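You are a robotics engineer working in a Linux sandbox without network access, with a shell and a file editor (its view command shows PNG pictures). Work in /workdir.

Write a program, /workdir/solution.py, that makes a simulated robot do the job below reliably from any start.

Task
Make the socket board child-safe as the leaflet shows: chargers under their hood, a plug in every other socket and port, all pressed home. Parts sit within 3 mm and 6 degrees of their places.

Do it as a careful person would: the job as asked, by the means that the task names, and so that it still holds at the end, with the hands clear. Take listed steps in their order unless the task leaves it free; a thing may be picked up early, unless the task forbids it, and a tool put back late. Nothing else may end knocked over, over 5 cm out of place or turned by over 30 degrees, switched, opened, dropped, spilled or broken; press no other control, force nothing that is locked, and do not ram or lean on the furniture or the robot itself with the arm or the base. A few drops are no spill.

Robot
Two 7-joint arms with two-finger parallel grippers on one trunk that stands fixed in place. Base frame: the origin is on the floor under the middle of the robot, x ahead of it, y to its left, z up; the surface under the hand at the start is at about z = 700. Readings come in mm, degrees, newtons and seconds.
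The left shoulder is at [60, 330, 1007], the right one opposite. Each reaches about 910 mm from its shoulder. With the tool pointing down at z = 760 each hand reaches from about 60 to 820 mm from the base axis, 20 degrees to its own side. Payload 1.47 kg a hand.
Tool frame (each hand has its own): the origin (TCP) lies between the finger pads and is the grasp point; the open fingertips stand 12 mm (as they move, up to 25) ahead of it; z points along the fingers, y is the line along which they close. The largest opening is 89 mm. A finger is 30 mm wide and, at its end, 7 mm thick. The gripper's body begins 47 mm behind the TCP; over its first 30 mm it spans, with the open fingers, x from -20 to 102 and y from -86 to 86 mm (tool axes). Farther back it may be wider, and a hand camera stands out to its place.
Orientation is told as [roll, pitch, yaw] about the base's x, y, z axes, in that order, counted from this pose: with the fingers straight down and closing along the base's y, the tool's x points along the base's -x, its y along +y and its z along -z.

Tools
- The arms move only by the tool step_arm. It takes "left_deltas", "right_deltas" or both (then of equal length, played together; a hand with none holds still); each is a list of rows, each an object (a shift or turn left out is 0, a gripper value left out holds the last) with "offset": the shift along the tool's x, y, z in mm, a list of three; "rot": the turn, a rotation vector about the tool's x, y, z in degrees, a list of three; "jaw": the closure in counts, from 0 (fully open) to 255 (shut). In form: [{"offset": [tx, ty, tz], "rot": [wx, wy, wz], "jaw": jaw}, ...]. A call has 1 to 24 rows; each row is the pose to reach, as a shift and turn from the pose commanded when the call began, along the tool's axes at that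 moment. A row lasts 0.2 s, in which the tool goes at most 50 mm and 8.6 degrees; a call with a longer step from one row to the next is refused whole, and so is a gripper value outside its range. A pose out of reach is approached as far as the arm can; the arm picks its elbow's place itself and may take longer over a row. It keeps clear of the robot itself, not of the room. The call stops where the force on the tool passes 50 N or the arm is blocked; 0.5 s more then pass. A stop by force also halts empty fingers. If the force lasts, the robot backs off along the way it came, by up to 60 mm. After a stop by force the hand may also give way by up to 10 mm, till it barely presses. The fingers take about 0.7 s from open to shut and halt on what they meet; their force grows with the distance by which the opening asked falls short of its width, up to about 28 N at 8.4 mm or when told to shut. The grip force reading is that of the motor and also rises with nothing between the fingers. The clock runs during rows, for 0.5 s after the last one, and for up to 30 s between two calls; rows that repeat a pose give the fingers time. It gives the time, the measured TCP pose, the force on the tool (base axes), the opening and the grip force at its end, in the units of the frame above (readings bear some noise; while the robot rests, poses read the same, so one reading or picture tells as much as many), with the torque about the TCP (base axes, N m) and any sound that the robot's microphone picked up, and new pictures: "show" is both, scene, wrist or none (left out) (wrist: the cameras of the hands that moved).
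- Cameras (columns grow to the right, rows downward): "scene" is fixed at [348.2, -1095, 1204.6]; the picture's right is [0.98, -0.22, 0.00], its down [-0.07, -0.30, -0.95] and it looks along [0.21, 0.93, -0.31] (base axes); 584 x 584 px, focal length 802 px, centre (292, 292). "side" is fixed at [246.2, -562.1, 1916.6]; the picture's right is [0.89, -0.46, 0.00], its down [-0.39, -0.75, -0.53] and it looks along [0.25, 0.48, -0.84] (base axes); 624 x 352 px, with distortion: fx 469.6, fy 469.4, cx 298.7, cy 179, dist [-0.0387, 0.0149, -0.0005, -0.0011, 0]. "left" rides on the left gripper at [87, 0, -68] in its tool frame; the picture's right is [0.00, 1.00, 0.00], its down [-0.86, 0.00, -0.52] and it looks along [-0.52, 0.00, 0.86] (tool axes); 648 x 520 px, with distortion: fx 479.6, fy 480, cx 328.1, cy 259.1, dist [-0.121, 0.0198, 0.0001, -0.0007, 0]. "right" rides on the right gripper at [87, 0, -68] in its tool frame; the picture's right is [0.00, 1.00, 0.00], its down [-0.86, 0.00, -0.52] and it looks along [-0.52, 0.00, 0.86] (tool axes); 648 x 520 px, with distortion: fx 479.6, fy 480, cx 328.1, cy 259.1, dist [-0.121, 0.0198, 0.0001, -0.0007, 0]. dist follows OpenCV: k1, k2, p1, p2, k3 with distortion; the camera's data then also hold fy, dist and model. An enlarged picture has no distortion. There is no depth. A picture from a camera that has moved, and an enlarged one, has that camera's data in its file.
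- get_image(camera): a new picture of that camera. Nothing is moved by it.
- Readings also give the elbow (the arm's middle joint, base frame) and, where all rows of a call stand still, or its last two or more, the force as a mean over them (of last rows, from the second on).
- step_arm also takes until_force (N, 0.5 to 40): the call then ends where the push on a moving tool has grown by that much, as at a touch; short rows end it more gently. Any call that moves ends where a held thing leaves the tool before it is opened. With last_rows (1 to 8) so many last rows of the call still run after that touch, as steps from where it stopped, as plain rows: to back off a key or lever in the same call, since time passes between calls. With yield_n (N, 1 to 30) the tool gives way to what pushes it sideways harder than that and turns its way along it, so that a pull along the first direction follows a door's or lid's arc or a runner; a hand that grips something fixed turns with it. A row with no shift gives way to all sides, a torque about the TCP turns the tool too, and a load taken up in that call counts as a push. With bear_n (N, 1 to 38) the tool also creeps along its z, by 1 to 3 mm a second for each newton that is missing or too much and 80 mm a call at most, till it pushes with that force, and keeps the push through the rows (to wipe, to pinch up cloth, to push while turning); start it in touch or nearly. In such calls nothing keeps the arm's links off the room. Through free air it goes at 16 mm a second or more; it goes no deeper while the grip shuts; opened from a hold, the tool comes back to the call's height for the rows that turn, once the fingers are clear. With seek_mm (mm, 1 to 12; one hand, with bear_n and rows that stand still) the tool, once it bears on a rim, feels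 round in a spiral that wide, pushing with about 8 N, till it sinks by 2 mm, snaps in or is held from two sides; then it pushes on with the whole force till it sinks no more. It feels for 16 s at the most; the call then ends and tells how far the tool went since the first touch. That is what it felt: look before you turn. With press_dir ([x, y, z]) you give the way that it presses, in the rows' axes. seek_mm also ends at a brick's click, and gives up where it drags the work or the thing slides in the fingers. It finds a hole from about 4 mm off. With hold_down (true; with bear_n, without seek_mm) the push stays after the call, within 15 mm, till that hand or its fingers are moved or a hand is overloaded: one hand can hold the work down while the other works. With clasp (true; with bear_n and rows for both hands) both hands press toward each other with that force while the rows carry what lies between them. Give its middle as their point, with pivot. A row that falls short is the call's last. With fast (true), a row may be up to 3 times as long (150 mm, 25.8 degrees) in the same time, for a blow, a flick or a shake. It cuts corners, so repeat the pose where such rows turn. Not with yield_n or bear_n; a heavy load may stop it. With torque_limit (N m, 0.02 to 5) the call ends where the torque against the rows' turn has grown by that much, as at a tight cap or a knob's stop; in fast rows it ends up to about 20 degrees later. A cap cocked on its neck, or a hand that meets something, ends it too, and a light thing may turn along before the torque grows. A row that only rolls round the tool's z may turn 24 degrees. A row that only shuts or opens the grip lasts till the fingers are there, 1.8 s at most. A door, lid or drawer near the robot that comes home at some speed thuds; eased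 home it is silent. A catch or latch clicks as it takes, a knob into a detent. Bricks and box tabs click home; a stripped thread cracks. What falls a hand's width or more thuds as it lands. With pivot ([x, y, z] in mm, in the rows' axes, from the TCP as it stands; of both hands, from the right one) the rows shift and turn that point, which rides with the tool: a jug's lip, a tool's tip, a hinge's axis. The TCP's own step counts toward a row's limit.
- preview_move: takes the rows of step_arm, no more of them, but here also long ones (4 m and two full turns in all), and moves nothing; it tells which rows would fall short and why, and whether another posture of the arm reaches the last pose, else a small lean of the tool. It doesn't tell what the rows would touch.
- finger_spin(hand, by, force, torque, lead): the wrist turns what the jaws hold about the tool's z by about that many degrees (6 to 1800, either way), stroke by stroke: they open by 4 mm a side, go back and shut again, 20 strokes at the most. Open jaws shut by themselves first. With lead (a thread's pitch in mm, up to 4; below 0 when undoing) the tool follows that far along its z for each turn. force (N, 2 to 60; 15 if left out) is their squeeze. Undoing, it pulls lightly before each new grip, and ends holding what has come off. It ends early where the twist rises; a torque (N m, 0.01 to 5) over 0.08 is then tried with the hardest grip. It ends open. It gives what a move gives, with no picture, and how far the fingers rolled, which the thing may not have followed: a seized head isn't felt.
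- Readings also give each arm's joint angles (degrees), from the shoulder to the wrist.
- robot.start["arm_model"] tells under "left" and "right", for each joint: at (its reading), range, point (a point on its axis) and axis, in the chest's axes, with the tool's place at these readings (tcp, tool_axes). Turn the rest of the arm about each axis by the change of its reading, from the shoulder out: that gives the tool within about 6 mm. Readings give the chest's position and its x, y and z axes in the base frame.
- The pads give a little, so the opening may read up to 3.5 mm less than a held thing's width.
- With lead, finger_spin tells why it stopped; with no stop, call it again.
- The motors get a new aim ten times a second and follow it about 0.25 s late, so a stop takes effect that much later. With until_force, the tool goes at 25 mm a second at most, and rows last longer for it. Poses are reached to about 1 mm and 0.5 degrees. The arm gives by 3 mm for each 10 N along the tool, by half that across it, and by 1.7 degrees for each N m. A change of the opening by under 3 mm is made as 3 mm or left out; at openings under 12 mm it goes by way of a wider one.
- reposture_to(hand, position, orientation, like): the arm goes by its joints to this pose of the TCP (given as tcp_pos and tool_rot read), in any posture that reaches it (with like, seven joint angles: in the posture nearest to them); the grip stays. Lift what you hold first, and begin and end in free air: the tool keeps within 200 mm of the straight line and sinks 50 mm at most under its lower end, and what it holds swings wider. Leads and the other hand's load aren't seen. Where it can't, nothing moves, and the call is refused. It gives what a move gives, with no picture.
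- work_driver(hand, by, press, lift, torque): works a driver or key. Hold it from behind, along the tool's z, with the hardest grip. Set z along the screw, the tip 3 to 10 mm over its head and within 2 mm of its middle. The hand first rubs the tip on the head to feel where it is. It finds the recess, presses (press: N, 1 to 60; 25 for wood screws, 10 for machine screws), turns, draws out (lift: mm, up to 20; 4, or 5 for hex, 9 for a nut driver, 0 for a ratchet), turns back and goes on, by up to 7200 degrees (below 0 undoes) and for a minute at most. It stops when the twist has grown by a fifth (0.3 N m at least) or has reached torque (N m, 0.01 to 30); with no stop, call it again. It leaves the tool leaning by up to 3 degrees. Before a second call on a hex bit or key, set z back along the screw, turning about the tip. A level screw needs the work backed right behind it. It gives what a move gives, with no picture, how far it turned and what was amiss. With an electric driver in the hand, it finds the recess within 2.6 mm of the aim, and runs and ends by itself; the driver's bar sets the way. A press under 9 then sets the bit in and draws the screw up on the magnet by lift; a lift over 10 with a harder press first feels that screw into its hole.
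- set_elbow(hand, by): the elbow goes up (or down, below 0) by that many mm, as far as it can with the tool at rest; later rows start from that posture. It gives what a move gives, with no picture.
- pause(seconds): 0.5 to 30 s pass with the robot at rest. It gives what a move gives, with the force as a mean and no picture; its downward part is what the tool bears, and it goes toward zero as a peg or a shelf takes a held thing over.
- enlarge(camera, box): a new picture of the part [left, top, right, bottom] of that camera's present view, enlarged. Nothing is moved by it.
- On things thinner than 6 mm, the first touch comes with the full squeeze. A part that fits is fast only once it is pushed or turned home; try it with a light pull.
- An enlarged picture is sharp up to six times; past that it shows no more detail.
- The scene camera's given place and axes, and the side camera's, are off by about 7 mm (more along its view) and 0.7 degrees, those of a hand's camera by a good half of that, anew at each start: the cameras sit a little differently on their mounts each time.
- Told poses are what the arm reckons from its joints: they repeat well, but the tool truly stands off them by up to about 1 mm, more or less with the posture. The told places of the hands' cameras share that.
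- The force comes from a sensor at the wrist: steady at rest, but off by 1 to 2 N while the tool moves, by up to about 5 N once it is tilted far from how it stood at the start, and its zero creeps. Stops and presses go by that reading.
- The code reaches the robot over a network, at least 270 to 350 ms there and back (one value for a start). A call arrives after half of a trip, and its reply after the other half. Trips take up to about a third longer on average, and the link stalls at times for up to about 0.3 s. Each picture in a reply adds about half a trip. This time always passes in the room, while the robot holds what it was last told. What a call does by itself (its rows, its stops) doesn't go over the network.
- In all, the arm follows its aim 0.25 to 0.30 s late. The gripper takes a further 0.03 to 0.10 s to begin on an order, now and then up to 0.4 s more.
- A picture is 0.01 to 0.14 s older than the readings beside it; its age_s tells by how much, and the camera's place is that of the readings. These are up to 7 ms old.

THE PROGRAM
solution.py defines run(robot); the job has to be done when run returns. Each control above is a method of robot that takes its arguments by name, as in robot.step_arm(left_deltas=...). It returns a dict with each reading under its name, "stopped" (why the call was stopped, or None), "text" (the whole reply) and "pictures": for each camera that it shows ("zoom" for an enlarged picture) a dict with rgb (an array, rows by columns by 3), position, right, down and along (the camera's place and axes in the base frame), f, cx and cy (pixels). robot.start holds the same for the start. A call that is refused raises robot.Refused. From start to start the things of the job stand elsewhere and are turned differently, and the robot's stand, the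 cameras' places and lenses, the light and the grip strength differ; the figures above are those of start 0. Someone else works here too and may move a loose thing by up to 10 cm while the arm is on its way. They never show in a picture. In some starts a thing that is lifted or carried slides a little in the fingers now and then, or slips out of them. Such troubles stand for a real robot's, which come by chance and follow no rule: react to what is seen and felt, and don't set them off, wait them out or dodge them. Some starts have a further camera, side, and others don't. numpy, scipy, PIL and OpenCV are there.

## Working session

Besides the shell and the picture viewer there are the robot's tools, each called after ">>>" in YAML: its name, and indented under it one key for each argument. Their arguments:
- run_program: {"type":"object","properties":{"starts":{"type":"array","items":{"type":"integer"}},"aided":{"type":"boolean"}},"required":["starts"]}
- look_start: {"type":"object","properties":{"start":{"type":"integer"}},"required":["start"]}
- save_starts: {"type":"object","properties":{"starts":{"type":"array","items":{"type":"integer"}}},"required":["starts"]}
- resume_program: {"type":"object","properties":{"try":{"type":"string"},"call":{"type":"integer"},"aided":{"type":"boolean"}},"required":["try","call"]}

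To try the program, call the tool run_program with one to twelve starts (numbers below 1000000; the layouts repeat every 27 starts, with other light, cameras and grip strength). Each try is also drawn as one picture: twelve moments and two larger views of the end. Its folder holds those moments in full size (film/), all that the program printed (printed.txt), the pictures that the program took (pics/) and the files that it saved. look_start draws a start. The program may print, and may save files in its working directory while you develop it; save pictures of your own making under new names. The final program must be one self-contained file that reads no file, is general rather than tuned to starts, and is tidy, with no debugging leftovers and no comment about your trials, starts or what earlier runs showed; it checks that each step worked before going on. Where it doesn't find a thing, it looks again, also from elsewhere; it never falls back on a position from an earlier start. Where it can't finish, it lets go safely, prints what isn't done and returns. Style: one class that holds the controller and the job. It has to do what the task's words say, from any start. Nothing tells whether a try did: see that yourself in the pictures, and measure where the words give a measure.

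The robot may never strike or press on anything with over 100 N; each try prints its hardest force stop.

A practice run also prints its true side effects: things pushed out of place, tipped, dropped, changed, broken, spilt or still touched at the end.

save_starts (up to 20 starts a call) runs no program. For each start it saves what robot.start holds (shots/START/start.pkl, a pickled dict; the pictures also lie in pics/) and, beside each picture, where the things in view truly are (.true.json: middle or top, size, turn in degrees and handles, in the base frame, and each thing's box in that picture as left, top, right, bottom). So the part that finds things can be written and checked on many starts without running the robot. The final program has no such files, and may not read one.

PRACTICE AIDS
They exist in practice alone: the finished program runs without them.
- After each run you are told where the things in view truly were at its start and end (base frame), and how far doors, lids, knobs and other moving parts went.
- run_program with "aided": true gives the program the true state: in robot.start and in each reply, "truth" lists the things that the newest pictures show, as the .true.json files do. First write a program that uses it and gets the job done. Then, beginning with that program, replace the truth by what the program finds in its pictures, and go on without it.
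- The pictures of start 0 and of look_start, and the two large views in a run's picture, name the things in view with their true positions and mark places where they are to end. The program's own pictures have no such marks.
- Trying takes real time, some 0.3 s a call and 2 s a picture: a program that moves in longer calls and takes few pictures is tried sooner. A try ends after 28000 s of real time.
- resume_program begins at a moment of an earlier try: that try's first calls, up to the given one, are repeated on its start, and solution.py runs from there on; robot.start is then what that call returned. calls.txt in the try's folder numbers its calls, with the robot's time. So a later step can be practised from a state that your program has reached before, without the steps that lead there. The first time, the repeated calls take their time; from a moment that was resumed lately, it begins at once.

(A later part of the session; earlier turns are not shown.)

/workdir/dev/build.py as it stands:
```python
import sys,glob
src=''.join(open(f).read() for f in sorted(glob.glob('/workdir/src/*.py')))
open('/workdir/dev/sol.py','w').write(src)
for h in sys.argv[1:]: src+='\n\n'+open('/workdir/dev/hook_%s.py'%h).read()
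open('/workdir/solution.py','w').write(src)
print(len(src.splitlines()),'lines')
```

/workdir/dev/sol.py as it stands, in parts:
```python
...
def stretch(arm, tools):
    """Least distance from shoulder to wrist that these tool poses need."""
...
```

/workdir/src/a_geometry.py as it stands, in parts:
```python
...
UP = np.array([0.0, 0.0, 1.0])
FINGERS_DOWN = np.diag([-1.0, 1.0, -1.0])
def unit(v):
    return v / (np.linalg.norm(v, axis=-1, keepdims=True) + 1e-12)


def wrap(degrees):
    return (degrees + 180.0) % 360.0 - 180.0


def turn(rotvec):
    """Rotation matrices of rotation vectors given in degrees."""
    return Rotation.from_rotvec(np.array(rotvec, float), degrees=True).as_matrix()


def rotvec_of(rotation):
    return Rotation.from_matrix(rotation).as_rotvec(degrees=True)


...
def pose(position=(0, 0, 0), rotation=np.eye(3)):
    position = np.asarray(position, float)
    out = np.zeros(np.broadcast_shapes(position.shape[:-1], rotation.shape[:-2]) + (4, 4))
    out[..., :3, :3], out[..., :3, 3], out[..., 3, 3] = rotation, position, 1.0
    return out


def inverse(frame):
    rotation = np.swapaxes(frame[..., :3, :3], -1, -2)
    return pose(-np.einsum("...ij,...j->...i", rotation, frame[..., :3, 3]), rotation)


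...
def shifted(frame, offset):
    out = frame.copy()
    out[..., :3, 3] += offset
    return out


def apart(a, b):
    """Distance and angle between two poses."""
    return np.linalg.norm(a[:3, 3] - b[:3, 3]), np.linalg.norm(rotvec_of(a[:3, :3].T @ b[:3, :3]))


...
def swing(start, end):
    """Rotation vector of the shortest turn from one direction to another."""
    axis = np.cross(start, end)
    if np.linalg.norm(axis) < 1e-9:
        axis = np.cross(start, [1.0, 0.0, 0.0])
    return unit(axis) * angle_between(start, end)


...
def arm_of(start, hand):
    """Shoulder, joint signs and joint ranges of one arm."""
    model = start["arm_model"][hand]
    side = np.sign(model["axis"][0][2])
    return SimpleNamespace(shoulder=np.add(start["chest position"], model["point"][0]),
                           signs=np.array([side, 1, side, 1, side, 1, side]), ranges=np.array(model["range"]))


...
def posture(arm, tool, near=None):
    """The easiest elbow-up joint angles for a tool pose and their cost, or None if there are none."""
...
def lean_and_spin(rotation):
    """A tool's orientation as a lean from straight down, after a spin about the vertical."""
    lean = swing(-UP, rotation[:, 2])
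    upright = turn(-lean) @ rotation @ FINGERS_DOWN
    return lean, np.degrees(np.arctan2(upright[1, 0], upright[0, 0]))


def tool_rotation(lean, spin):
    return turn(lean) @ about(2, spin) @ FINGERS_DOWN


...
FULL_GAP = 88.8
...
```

View /workdir/dev/m1.png

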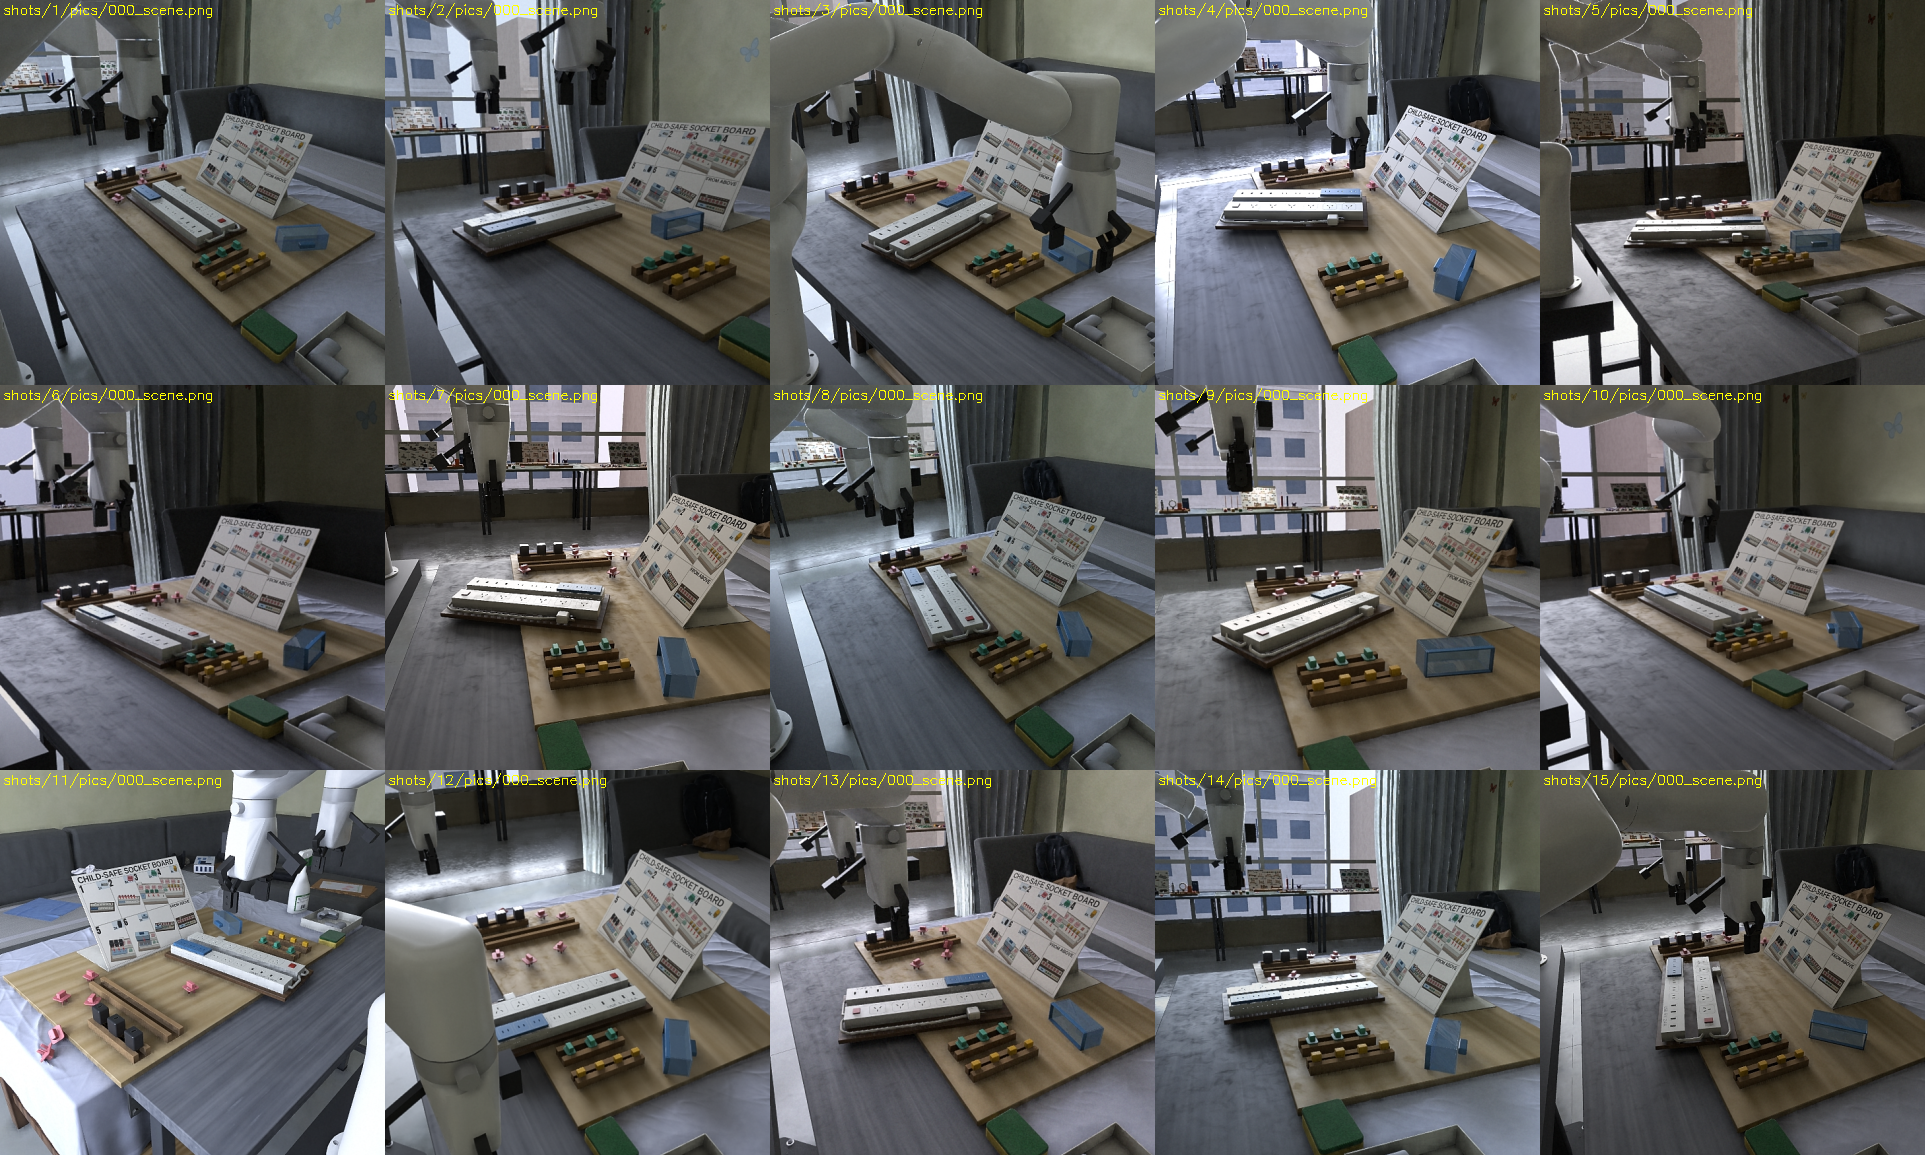

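```bash
cd /workdir; python - <<'E'
import json,pickle,glob,numpy as np
L={}
for s in range(27):
    st=pickle.load(open(f'shots/{s}/start.pkl','rb'))
    seen={}
    for f in glob.glob(f'shots/{s}/pics/*.true.json'):
        t=json.load(open(f)); t=t if isinstance(t,list) else t.get('things',t)
        for x in t: seen[(x['name'],tuple(x['centre']))]=x
    L[s]=list(seen.values())
    b=[x for x in L[s] if x['name']=='socket board'][0]
    print(s,st['left_tcp_pos'],st['right_tcp_pos'],st['chest position'],'B',b['centre'],b['yaw'],len(L[s]),set(x['name'] for x in L[s])-{'socket board','wall charger','three-pin safety plug','two-pin safety plug','port plug'})
    print('    ',[(int(x['centre'][0]),int(x['centre'][1]),int(x['centre'][2]),int(x['yaw']),x['tilt']) for x in L[s] if x['name'].startswith('three')])
pickle.dump(L,open('dev/truth.pkl','wb'))
E
```

```text
0 [493.6, 190.9, 980.1] [428.7, -173.6, 1070.1] [-0.0, -0.2, 1007.1] B [619.0, 78.0, 739.0] -22.0 16 set()
     [(533, 308, 735, -90, 0), (736, 525, 717, 144, 180), (647, 308, 735, -90, 0), (774, 372, 732, -93, 0), (761, 308, 735, -90, 0), (917, 287, 732, -160, 0)]
1 [439.3, 145.5, 1033.3] [414.1, -207.3, 1071.9] [-0.1, 0.0, 1007.1] B [663.0, 30.0, 740.0] -90.0 16 set()
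     [(525, 230, 732, -79, 0), (726, 401, 732, -175, 0), (696, 470, 732, -34, 0), (829, 417, 732, 60, 0), (664, 305, 735, -101, 0), (595, 537, 716, 89, 131)]
2 [452.7, 354.6, 1024.8] [450.5, -105.9, 1049.4] [0.0, 0.0, 1006.9] B [529.0, 189.0, 738.0] 5.0 16 set()
     [(532, 358, 735, -90, 0), (629, 357, 735, -114, 0), (800, 266, 732, 121, 0), (868, 331, 731, -175, 60), (722, 360, 735, 88, 0), (804, 459, 732, -35, 0)]
3 [489.0, 214.7, 992.0] [452.0, -665.9, 993.3] [-0.0, -0.1, 1007.1] B [660.0, -2.0, 739.0] -170.0 16 set()
     [(706, 222, 732, 142, 0), (864, 255, 732, -60, 0), (745, 497, 717, 153, 0), (840, 420, 732, -72, 0), (621, 505, 717, -56, 0), (886, 181, 732, 82, 0)]
4 [418.5, 197.3, 1035.7] [598.6, -269.7, 995.4] [0.0, 0.2, 1007.0] B [562.0, 36.0, 739.0] 156.0 16 set()
     [(570, 257, 735, 152, 0), (555, 481, 716, -68, 131), (804, 384, 732, 80, 0), (849, 96, 732, 89, 0), (743, 307, 731, -28, 60), (846, 290, 733, 105, 12)]
5 [617.3, 236.2, 984.3] [430.9, -168.6, 1018.7] [0.2, -0.1, 1006.9] B [530.0, -5.0, 738.0] 156.0 16 set()
     [(832, 116, 732, -132, 0), (680, 421, 732, 13, 0), (654, 202, 731, -78, 60), (704, 258, 735, -90, 0), (779, 358, 732, 100, 0), (847, 322, 732, -142, 0)]
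6 [433.5, 161.3, 1066.3] [417.5, -199.7, 1038.8] [-0.0, -0.1, 1007.0] B [578.0, -37.0, 740.0] -86.0 16 set()
     [(771, 338, 732, -88, 0), (846, 311, 732, 164, 0), (573, 488, 717, 97, 180), (765, 174, 732, -128, 0), (839, 174, 732, -123, 0), (695, 447, 717, 72, 0)]
7 [385.8, 255.5, 1076.2] [447.6, -116.5, 1039.2] [0.1, -0.1, 1006.9] B [518.0, 66.0, 738.0] 156.0 16 set()
     [(728, 435, 732, 34, 0), (743, 513, 732, 5, 0), (813, 228, 732, -140, 0), (523, 310, 732, 30, 0), (852, 399, 733, 90, 6), (912, 388, 732, 68, 0)]
8 [442.1, 140.0, 1000.1] [412.1, -210.7, 1046.7] [-0.2, -0.0, 1007.0] B [585.0, -61.0, 740.0] -101.0 16 set()
     [(533, 208, 735, -90, 0), (880, 272, 732, -36, 0), (677, 389, 717, 109, 0), (756, 207, 735, -150, 0), (564, 396, 717, 4, 0), (789, 53, 732, 68, 0)]
9 [458.0, 284.3, 1063.9] [446.1, -123.0, 1059.5] [-0.0, 0.0, 1006.9] B [611.0, 100.0, 740.0] -150.0 16 set()
     [(652, 412, 735, -70, 0), (879, 484, 732, 75, 0), (568, 330, 732, -159, 0), (745, 353, 732, -117, 0), (728, 512, 732, -7, 0), (798, 488, 732, -123, 0)]
10 [462.7, 653.4, 978.9] [551.9, -247.8, 970.5] [0.1, 0.1, 1006.9] B [663.0, -70.0, 740.0] -90.0 16 set()
     [(706, 393, 717, 62, 0), (764, 278, 732, 25, 0), (884, 181, 732, -165, 0), (816, 55, 732, -4, 0), (706, 208, 735, 168, 0), (853, 265, 732, -170, 0)]
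11 [414.4, 206.8, 1048.8] [436.5, -156.0, 1053.3] [-0.1, 0.1, 1007.0] B [641.0, -74.0, 739.0] -173.0 16 set()
     [(712, 498, 718, -10, 52), (872, 307, 732, -173, 0), (625, 145, 732, -5, 0), (826, 422, 732, -72, 0), (675, 543, 716, 145, 131), (754, 374, 732, -53, 0)]
12 [429.1, 173.4, 1049.2] [323.2, -632.1, 1015.3] [-0.1, -0.0, 1006.9] B [652.0, -143.0, 739.0] -1.0 16 set()
     [(653, 97, 732, -79, 0), (576, 161, 732, -103, 0), (796, 350, 732, 11, 0), (766, 123, 732, 42, 0), (683, 449, 718, -32, 51), (858, 306, 732, -160, 0)]
13 [446.4, 122.1, 1034.2] [430.9, -280.1, 1024.2] [0.1, 0.0, 1007.0] B [544.0, -148.0, 739.0] 164.0 16 set()
     [(615, 71, 732, -156, 0), (774, 161, 731, -148, 60), (748, 328, 732, -43, 0), (562, 397, 717, 151, 0), (732, 86, 732, 51, 0), (825, 294, 732, -115, 0)]
14 [471.6, 641.6, 1002.7] [422.0, -190.2, 1051.2] [0.0, -0.0, 1007.0] B [589.0, -54.0, 739.0] 1.0 16 set()
     [(597, 112, 732, -115, 0), (780, 276, 732, -88, 0), (852, 255, 732, 170, 0), (529, 102, 732, 86, 0), (726, 428, 717, -22, 180), (805, 328, 732, 100, 0)]
15 [561.7, 147.6, 968.9] [575.6, -326.6, 1005.1] [-0.1, 0.1, 1007.0] B [538.0, -71.0, 740.0] -105.0 16 set()
     [(723, 322, 732, -177, 0), (589, 208, 735, -90, 0), (916, 193, 732, 60, 0), (800, 329, 732, 148, 0), (620, 434, 716, -69, 131), (789, 269, 732, -74, 0)]
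16 [458.5, 273.5, 987.0] [530.6, -164.1, 971.3] [-0.0, 0.1, 1007.0] B [550.0, 67.0, 739.0] -170.0 16 set()
     [(836, 361, 732, -176, 0), (590, 308, 735, -90, 0), (555, 500, 717, 127, 0), (657, 489, 717, -100, 0), (761, 388, 732, -21, 0), (916, 278, 732, -21, 0)]
17 [427.8, 176.2, 1053.9] [500.4, -285.5, 1014.1] [-0.1, 0.0, 1007.1] B [635.0, -23.0, 739.0] 8.0 16 set()
     [(523, 194, 732, 67, 0), (743, 352, 733, 145, 6), (686, 493, 717, 53, 0), (535, 544, 716, 2, 131), (880, 307, 732, 158, 0), (833, 183, 732, -77, 0)]
18 [484.6, 190.0, 977.1] [484.1, -253.1, 1004.2] [0.1, 0.1, 1007.0] B [588.0, -60.0, 739.0] -158.0 16 set()
     [(596, 308, 731, 52, 60), (793, 356, 732, -122, 0), (776, 162, 732, -115, 0), (684, 449, 717, -89, 0), (629, 186, 732, -22, 0), (902, 266, 732, 8, 0)]
19 [432.9, 163.1, 1073.5] [512.7, -196.4, 970.6] [-0.1, 0.0, 1006.9] B [668.0, -37.0, 739.0] 8.0 16 set()
     [(629, 141, 732, 164, 0), (818, 485, 716, 83, 131), (856, 138, 732, 64, 0), (829, 205, 732, -57, 0), (640, 447, 717, -40, 0), (708, 174, 732, -38, 0)]
20 [417.3, 200.8, 1068.0] [444.9, -127.8, 1054.5] [-0.1, -0.2, 1007.1] B [568.0, -27.0, 739.0] -24.0 16 set()
     [(563, 345, 733, -151, 10), (741, 398, 732, 172, 0), (528, 497, 716, -13, 60), (617, 194, 732, -64, 0), (851, 390, 732, 40, 0), (809, 250, 731, -107, 60)]
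21 [377.3, 574.5, 1064.6] [573.5, -308.9, 967.5] [-0.0, 0.1, 1007.1] B [528.0, -76.0, 738.0] -158.0 16 set()
     [(533, 208, 735, -90, 0), (768, 277, 732, -127, 0), (611, 212, 735, 76, 0), (835, 292, 732, 31, 0), (766, 352, 732, -88, 0), (699, 255, 731, 116, 60)]
22 [450.2, 104.1, 1009.7] [594.9, -258.5, 979.8] [0.1, -0.1, 1007.0] B [564.0, -69.0, 740.0] 136.0 16 set()
     [(533, 208, 735, -90, 0), (590, 208, 735, -90, 0), (731, 296, 732, 99, 0), (704, 208, 735, -90, 0), (696, 363, 732, -19, 0), (839, 256, 731, -118, 60)]
23 [424.5, 184.5, 1022.5] [477.5, -195.0, 992.6] [0.1, 0.0, 1006.8] B [578.0, -1.0, 739.0] 8.0 16 set()
     [(570, 452, 717, 94, 0), (844, 111, 732, 168, 0), (588, 166, 732, -157, 0), (905, 241, 732, 149, 0), (594, 295, 733, 179, 9), (807, 363, 732, 32, 0)]
24 [446.8, 226.0, 1034.4] [411.9, -211.0, 1049.7] [0.1, 0.1, 1006.8] B [603.0, 17.0, 739.0] 169.0 16 set()
     [(526, 214, 732, -18, 0), (640, 499, 717, 75, 0), (815, 422, 732, 29, 0), (747, 447, 732, -23, 0), (902, 338, 732, 143, 0), (831, 203, 732, 64, 0)]
25 [496.2, 309.4, 974.7] [491.0, -118.4, 1006.1] [-0.2, -0.2, 1007.0] B [534.0, 39.0, 739.0] 30.0 16 set()
     [(533, 358, 735, -90, 0), (644, 515, 732, -15, 0), (604, 583, 716, 69, 131), (798, 273, 732, 16, 0), (689, 588, 717, -54, 180), (599, 359, 735, 63, 0)]
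26 [442.5, 135.5, 1015.7] [493.7, -342.3, 991.0] [-0.1, 0.3, 1007.0] B [559.0, -77.0, 739.0] -174.0 16 set()
     [(541, 107, 732, -82, 0), (806, 97, 732, -137, 0), (846, 263, 732, -35, 0), (655, 369, 732, 76, 0), (600, 396, 717, -88, 0), (882, 193, 732, 131, 0)]
```

```bash
cd /workdir; cat > src/c_vision.py <<'E'
# ---------------------------------------------------------------- pictures

def told_frame(picture):
    """The camera's pose as the robot reckons it; its axes are right, down and along."""
    axes = np.column_stack([picture["right"], picture["down"], picture["along"]])
    return pose(picture["position"], Rotation.from_matrix(axes).as_matrix())


def view_of(picture, hand, mount, gap):
    """A picture freed of distortion, with the pose and the opening of the hand that took it."""
    rgb = picture["rgb"]
    inside = np.ones(rgb.shape[:2], np.uint8)
    lens = np.array([[picture["f"], 0, picture["cx"]], [0, picture.get("fy", picture["f"]), picture["cy"]], [0, 0, 1]])
    ideal = lens.copy()
    ideal[1, 1] = picture["f"]
    if "dist" in picture:
        ideal[:2, 2] += 20
        size = (rgb.shape[1] + 40, rgb.shape[0] + 40)
        maps = cv2.initUndistortRectifyMap(lens, np.array(picture["dist"]), None, ideal, size, cv2.CV_32FC1)
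        rgb = cv2.remap(rgb, *maps, cv2.INTER_CUBIC, borderMode=cv2.BORDER_REPLICATE)
        inside = cv2.remap(inside, *maps, cv2.INTER_NEAREST)
    tool = told_frame(picture) @ inverse(mount)
    return SimpleNamespace(rgb=rgb, inside=inside > 0, f=picture["f"], centre=ideal[:2, 2], hand=hand, gap=gap,
                           tool=tool, camera=tool @ mount)


def project(view, points):
    """Pixels of points in the base frame."""
    local = (points - view.camera[:3, 3]) @ view.camera[:3, :3]
    return view.f * local[..., :2] / np.maximum(local[..., 2:], 1e-3) + view.centre


def rays(view, pixels):
    """Directions in the base frame through these pixels, scaled to unit depth."""
    flat = (pixels - view.centre) / view.f
    return np.concatenate([flat, np.ones_like(flat[..., :1])], -1) @ view.camera[:3, :3].T


def on_level(view, pixels, z):
    """Where the rays through these pixels meet a level plane."""
    direction = rays(view, pixels)
    return view.camera[:3, 3] + direction * (z - view.camera[2, 3]) / np.minimum(direction[..., 2:], -0.05)


E
cat > src/e_job.py <<'E'
# ---------------------------------------------------------------- the job

HANDS = ("left", "right")
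SIDE = {"left": 1.0, "right": -1.0}


def spin_of(arm, tool, joints):
    """A tool's lean and spin, the spin counted in the turn of the wrist that these joint angles have."""
    lean, spin = lean_and_spin(tool[:3, :3])
    reach = tool[:3, 3] - arm.shoulder
    rough = np.degrees(np.arctan2(reach[1], reach[0])) + 180 - joints[6] * arm.signs[6]
    return lean, rough + wrap(spin - rough)


def sweep(arm, start, start_joints, end, end_joints):
    """Poses from one tool pose to another, one row apart, that do not cross the wrist's limit."""
    (lean0, spin0), (lean1, spin1) = spin_of(arm, start, start_joints), spin_of(arm, end, end_joints)
    turned = np.hypot(np.linalg.norm(lean1 - lean0), spin1 - spin0) + 0.4 * np.linalg.norm(lean1 - lean0)
    count = int(max(np.linalg.norm(end[:3, 3] - start[:3, 3]) / 42, turned / 7.8)) + 1
    share = np.arange(1, count + 1) / count
    return pose(start[:3, 3] + np.outer(share, end[:3, 3] - start[:3, 3]),
                tool_rotation(lean0 + np.outer(share, lean1 - lean0), spin0 + share * (spin1 - spin0)))


class SocketBoardJob:
    """Drives both arms and does the job."""

    def __init__(self, robot):
        self.robot = robot
        self.reading = robot.start
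        self.arms = {hand: arm_of(robot.start, hand) for hand in HANDS}
        self.told_mount = {hand: inverse(self.tool(hand)) @ told_frame(robot.start["pictures"][hand])
                           for hand in HANDS}
        self.mount = dict(self.told_mount)

    # ------------------------------------------------------------ readings and moves

    def tool(self, hand):
        rotation = Rotation.from_euler("xyz", self.reading[f"{hand}_tool_rot"], degrees=True).as_matrix()
        return pose(self.reading[f"{hand}_tcp_pos"], rotation @ FINGERS_DOWN)

    def joints(self, hand):
        return np.array(self.reading[f"{hand}_joint angles"])

    def gap(self, hand):
        return self.reading[f"{hand}_finger_gap"]

    def force(self, hand):
        return np.array(self.reading[f"{hand}_wrist_force"])

    def play(self, hand, poses, gap=None, **options):
        """Takes the tool through poses that lie at most one row apart; false if it was stopped."""
        for first in range(0, len(poses), 24):
            steps = inverse(self.tool(hand)) @ poses[first:first + 24]
            rows = [{"offset": step[:3, 3].tolist(), "rot": rotvec_of(step[:3, :3]).tolist()} for step in steps]
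            if gap is not None:
                rows[0]["jaw"] = int(round(255 * (1 - gap / FULL_GAP)))
            self.reading = self.robot.step_arm(**{f"{hand}_deltas": rows}, **options)
            if self.reading["stopped"]:
                return False
        return True

    def reposture(self, hand, target, joints):
        angles = Rotation.from_matrix(target[:3, :3] @ FINGERS_DOWN).as_euler("xyz", degrees=True)
        self.reading = self.robot.reposture_to(hand=hand, position=target[:3, 3].tolist(),
                                               orientation=angles.tolist(), like=joints.tolist())

    def look(self, hand):
        picture = self.robot.get_image(camera=hand)["pictures"][hand]
        view = view_of(picture, hand, self.told_mount[hand], self.gap(hand))
        view.camera = view.tool @ self.mount[hand]
        return view


def run(robot):
    SocketBoardJob(robot).work()
E
cat > dev/hook_log.py <<'E'
import pickle, time as _time


class Logged:
    """Records every call and reply; pictures go to PNG files."""
    def __init__(self, robot):
        self._r = robot; self.Refused = robot.Refused; self.start = robot.start
        self._f = open('log.pkl', 'wb'); self._n = 0
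        self._put('start', {}, robot.start)
    def _put(self, name, kw, reply):
        if isinstance(reply, dict):
            reply = dict(reply)
            reply['pictures'] = {k: {**p, 'rgb': cv2.imencode('.png', p['rgb'], [cv2.IMWRITE_PNG_COMPRESSION, 1])[1]} for k, p in reply.get('pictures', {}).items()}
        pickle.dump((name, kw, reply), self._f); self._f.flush(); self._n += 1
    def __getattr__(self, name):
        def call(**kw):
            try:
                reply = getattr(self._r, name)(**kw)
            except self.Refused as e:
                self._put(name, kw, 'REFUSED ' + str(e)); raise
            self._put(name, kw, reply)
            return reply
        return call
E
cat > dev/hook_survey.py <<'E'
def run(robot):
    robot = Logged(robot)
    job = SocketBoardJob(robot)
    def go(hand, target):
        arm = job.arms[hand]
        p = posture(arm, target, job.joints(hand))
        job.play(hand, sweep(arm, job.tool(hand), job.joints(hand), target, p.joints))
        print(hand, np.round(apart(job.tool(hand), target), 1), job.joints(hand), p.joints.round(), job.reading['time_s'])
    def aim(hand, eye, at, spin):
        along = unit(np.array(at, float) - eye)
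        base = tool_rotation(np.zeros(3), spin) @ job.mount[hand][:3, :3]
        return pose(eye, turn(swing(base[:, 2], along)) @ base) @ inverse(job.mount[hand])
    park = {h: pose([330, 480 * SIDE[h], 1100], tool_rotation(np.zeros(3), 90 * SIDE[h])) for h in HANDS}
    for hand in HANDS:
        t = job.tool(hand)
        up = np.linspace(0, max(1100 - t[2, 3], 0), 5)[1:]
        job.play(hand, np.array([shifted(t, UP * u) for u in up]))
        job.reposture(hand, park[hand], posture(job.arms[hand], park[hand]).joints)
    for hand in HANDS:
        s = SIDE[hand]
        for eye, at in (((620, 480 * s, 1230), (700, 460 * s, 715)), ((620, 260 * s, 1230), (700, 240 * s, 715)), ((600, 30 * s, 1230), (680, 10 * s, 715))):
            go(hand, aim(hand, np.array(eye, float), at, 90 * s))
            job.look(hand)
        go(hand, park[hand])
E
cat > dev/logs.py <<'E'
import pickle,cv2,glob
def load(run):
    out=[]
    with open(run+'/log.pkl','rb') as f:
        while True:
            try: name,kw,rep=pickle.load(f)
            except EOFError: break
            out.append((name,kw,rep))
    return out
def decode(rep):
    rep=dict(rep); rep['pictures']={k:{**p,'rgb':cv2.imdecode(p['rgb'],1)} for k,p in rep['pictures'].items()}
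    return rep
E
python dev/build.py log survey
```

```text
538 lines
```

>>> run_program:
  starts: [3,11]

```text
start 3: the program crashed; ended at 13 s after 4 calls; force stops 0; side effects: none; picture: runs/010_start3/film.png
truly, at the start (base frame, mm): socket board middle [660.0, -2.0, 739.0], turned -170.0 degrees; wall charger middle [586.0, 405.0, 747.0], turned -90.0 degrees; wall charger middle [650.0, 405.0, 747.0], turned -90.0 degrees; wall charger middle [714.0, 405.0, 747.0], turned -90.0 degrees; three-pin safety plug middle [706.0, 222.0, 732.0], turned 142.0 degrees; three-pin safety plug middle [864.0, 255.0, 732.0], turned -60.0 degrees; three-pin safety plug middle [745.0, 497.0, 717.0], turned 153.0 degrees; three-pin safety plug middle [840.0, 420.0, 732.0], turned -72.0 degrees; three-pin safety plug middle [621.0, 505.0, 717.0], turned -56.0 degrees; three-pin safety plug middle [886.0, 181.0, 732.0], turned 82.0 degrees; two-pin safety plug middle [600.0, -245.0, 735.0], turned -90.0 degrees; two-pin safety plug middle [655.0, -245.0, 735.0], turned -90.0 degrees; two-pin safety plug middle [710.0, -245.0, 735.0], turned -90.0 degrees; port plug middle [591.0, -320.0, 738.0], turned -90.0 degrees; port plug middle [637.0, -320.0, 738.0], turned -90.0 degrees; port plug middle [683.0, -320.0, 738.0], turned -90.0 degrees
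truly, at the end (base frame, mm): socket board middle [660.0, -2.0, 739.0], turned -170.0 degrees; wall charger middle [586.0, 405.0, 747.0], turned -90.0 degrees; wall charger middle [650.0, 405.0, 747.0], turned -90.0 degrees; wall charger middle [714.0, 405.0, 747.0], turned -90.0 degrees; three-pin safety plug middle [706.0, 222.0, 732.0], turned 142.0 degrees; three-pin safety plug middle [864.0, 255.0, 732.0], turned -60.0 degrees; three-pin safety plug middle [745.0, 497.0, 717.0], turned 153.0 degrees; three-pin safety plug middle [840.0, 420.0, 732.0], turned -72.0 degrees; three-pin safety plug middle [621.0, 505.0, 717.0], turned -56.0 degrees; three-pin safety plug middle [886.0, 181.0, 732.0], turned 82.0 degrees; two-pin safety plug middle [600.0, -245.0, 735.0], turned -90.0 degrees; two-pin safety plug middle [655.0, -245.0, 735.0], turned -90.0 degrees; two-pin safety plug middle [710.0, -245.0, 735.0], turned -90.0 degrees; port plug middle [591.0, -320.0, 738.0], turned -90.0 degrees; port plug middle [637.0, -320.0, 738.0], turned -90.0 degrees; port plug middle [683.0, -320.0, 738.0], turned -90.0 degrees
Traceback (most recent call last):
  File "solution.py", line 536, in run
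    go(hand, aim(hand, np.array(eye, float), at, 90 * s))
    ~~^^^^^^^^^^^^^^^^^^^^^^^^^^^^^^^^^^^^^^^^^^^^^^^^^^^
  File "solution.py", line 521, in go
    job.play(hand, sweep(arm, job.tool(hand), job.joints(hand), target, p.joints))
                                                                        ^^^^^^^^
AttributeError: 'NoneType' object has no attribute 'joints'

start 11: the program crashed; ended at 9 s after 4 calls; force stops 0; side effects: none; picture: runs/010_start11/film.png
truly, at the start (base frame, mm): socket board middle [641.0, -74.0, 739.0], turned -173.0 degrees; wall charger middle [536.0, 405.0, 747.0], turned -90.0 degrees; wall charger middle [600.0, 405.0, 747.0], turned -90.0 degrees; wall charger middle [664.0, 405.0, 747.0], turned -90.0 degrees; three-pin safety plug middle [712.0, 498.0, 718.0], turned -10.0 degrees; three-pin safety plug middle [872.0, 307.0, 732.0], turned -173.0 degrees; three-pin safety plug middle [625.0, 145.0, 732.0], turned -5.0 degrees; three-pin safety plug middle [826.0, 422.0, 732.0], turned -72.0 degrees; three-pin safety plug middle [675.0, 543.0, 716.0], turned 145.0 degrees; three-pin safety plug middle [754.0, 374.0, 732.0], turned -53.0 degrees; two-pin safety plug middle [550.0, -245.0, 735.0], turned -90.0 degrees; two-pin safety plug middle [605.0, -245.0, 735.0], turned -90.0 degrees; two-pin safety plug middle [660.0, -245.0, 735.0], turned -90.0 degrees; port plug middle [541.0, -320.0, 738.0], turned -90.0 degrees; port plug middle [587.0, -320.0, 738.0], turned -90.0 degrees; port plug middle [633.0, -320.0, 738.0], turned -90.0 degrees
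truly, at the end (base frame, mm): socket board middle [641.0, -74.0, 739.0], turned -173.0 degrees; wall charger middle [536.0, 405.0, 747.0], turned -90.0 degrees; wall charger middle [600.0, 405.0, 747.0], turned -90.0 degrees; wall charger middle [664.0, 405.0, 747.0], turned -90.0 degrees; three-pin safety plug middle [712.0, 498.0, 718.0], turned -10.0 degrees; three-pin safety plug middle [872.0, 307.0, 732.0], turned -173.0 degrees; three-pin safety plug middle [625.0, 145.0, 732.0], turned -5.0 degrees; three-pin safety plug middle [826.0, 422.0, 732.0], turned -72.0 degrees; three-pin safety plug middle [675.0, 543.0, 716.0], turned 145.0 degrees; three-pin safety plug middle [754.0, 374.0, 732.0], turned -53.0 degrees; two-pin safety plug middle [550.0, -245.0, 735.0], turned -90.0 degrees; two-pin safety plug middle [605.0, -245.0, 735.0], turned -90.0 degrees; two-pin safety plug middle [660.0, -245.0, 735.0], turned -90.0 degrees; port plug middle [541.0, -320.0, 738.0], turned -90.0 degrees; port plug middle [587.0, -320.0, 738.0], turned -90.0 degrees; port plug middle [633.0, -320.0, 738.0], turned -90.0 degrees
Traceback (most recent call last):
  File "solution.py", line 536, in run
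    go(hand, aim(hand, np.array(eye, float), at, 90 * s))
    ~~^^^^^^^^^^^^^^^^^^^^^^^^^^^^^^^^^^^^^^^^^^^^^^^^^^^
  File "solution.py", line 521, in go
    job.play(hand, sweep(arm, job.tool(hand), job.joints(hand), target, p.joints))
                                                                        ^^^^^^^^
AttributeError: 'NoneType' object has no attribute 'joints'
```

```bash
cd /workdir; cat > dev/t1.py <<'E'
import sys; sys.path.insert(0,'dev')
from sol import *
import pickle
st=pickle.load(open('shots/0/start.pkl','rb'))
class R: start=st
job=SocketBoardJob(R)
def aim(hand, eye, at, spin):
    along = unit(np.array(at, float) - eye)
    base = tool_rotation(np.zeros(3), spin) @ job.mount[hand][:3, :3]
    return pose(eye, turn(swing(base[:, 2], along)) @ base) @ inverse(job.mount[hand])
for eye,at in (((620,480,1230),(700,460,715)),((620,260,1230),(700,240,715)),((600,30,1230),(680,10,715)),((600,480,1180),(700,460,715)),((560,30,1180),(680,10,715))):
    out=[]
    for spin in range(-180,180,30):
        t=aim('left',np.array(eye,float),at,spin); p=posture(job.arms['left'],t)
        out.append('%d:%s(%d)'%(spin,'-' if p is None else '%.1f'%p.cost,stretch(job.arms['left'],t)))
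    print(eye,' '.join(out))
E
python dev/t1.py
```

```text
(620, 480, 1230) -180:0.1(433) -150:0.0(437) -120:0.3(492) -90:0.2(574) -60:-(657) -30:-(722) 0:-(757) 30:-(758) 60:-(721) 90:-(653) 120:0.3(566) 150:0.3(483)
(620, 260, 1230) -180:0.0(414) -150:0.2(456) -120:0.3(534) -90:0.9(620) -60:-(692) -30:-(736) 0:-(746) 30:-(719) 60:-(660) 90:0.2(579) 120:0.3(493) 150:0.1(429)
(600, 30, 1230) -180:0.5(480) -150:0.3(550) -120:2.7(638) -90:-(718) -60:-(773) -30:-(794) 0:-(776) 30:-(725) 60:-(649) 90:0.2(562) 120:0.3(489) 150:0.0(456)
(600, 480, 1180) -180:0.2(381) -150:0.0(385) -120:0.2(442) -90:0.2(526) -60:0.1(610) -30:-(674) 0:-(710) 30:-(711) 60:-(677) 90:0.2(610) 120:0.3(522) 150:0.5(435)
(560, 30, 1180) -180:0.5(416) -150:0.4(492) -120:0.3(584) -90:-(663) -60:-(714) -30:-(730) 0:-(711) 30:-(660) 60:0.1(584) 90:0.2(497) 120:0.2(421) 150:0.0(388)
```

```bash
cd /workdir; python - <<'E'
s=open('dev/hook_survey.py').read()
s=s.replace("((620, 480 * s, 1230), (700, 460 * s, 715)), ((620, 260 * s, 1230), (700, 240 * s, 715)), ((600, 30 * s, 1230), (680, 10 * s, 715))","((680, 480 * s, 1270), (700, 480 * s, 715)), ((680, 260 * s, 1270), (700, 260 * s, 715)), ((680, 60 * s, 1270), (700, 40 * s, 715))").replace("at, 90 * s))","at, 180))").replace("[330, 480 * SIDE[h], 1100], tool_rotation(np.zeros(3), 90 * SIDE[h])","[400, 520 * SIDE[h], 1100], tool_rotation(np.zeros(3), 180)")
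open('dev/hook_survey.py','w').write(s)
E
python dev/build.py log survey
```

```text
538 lines
```

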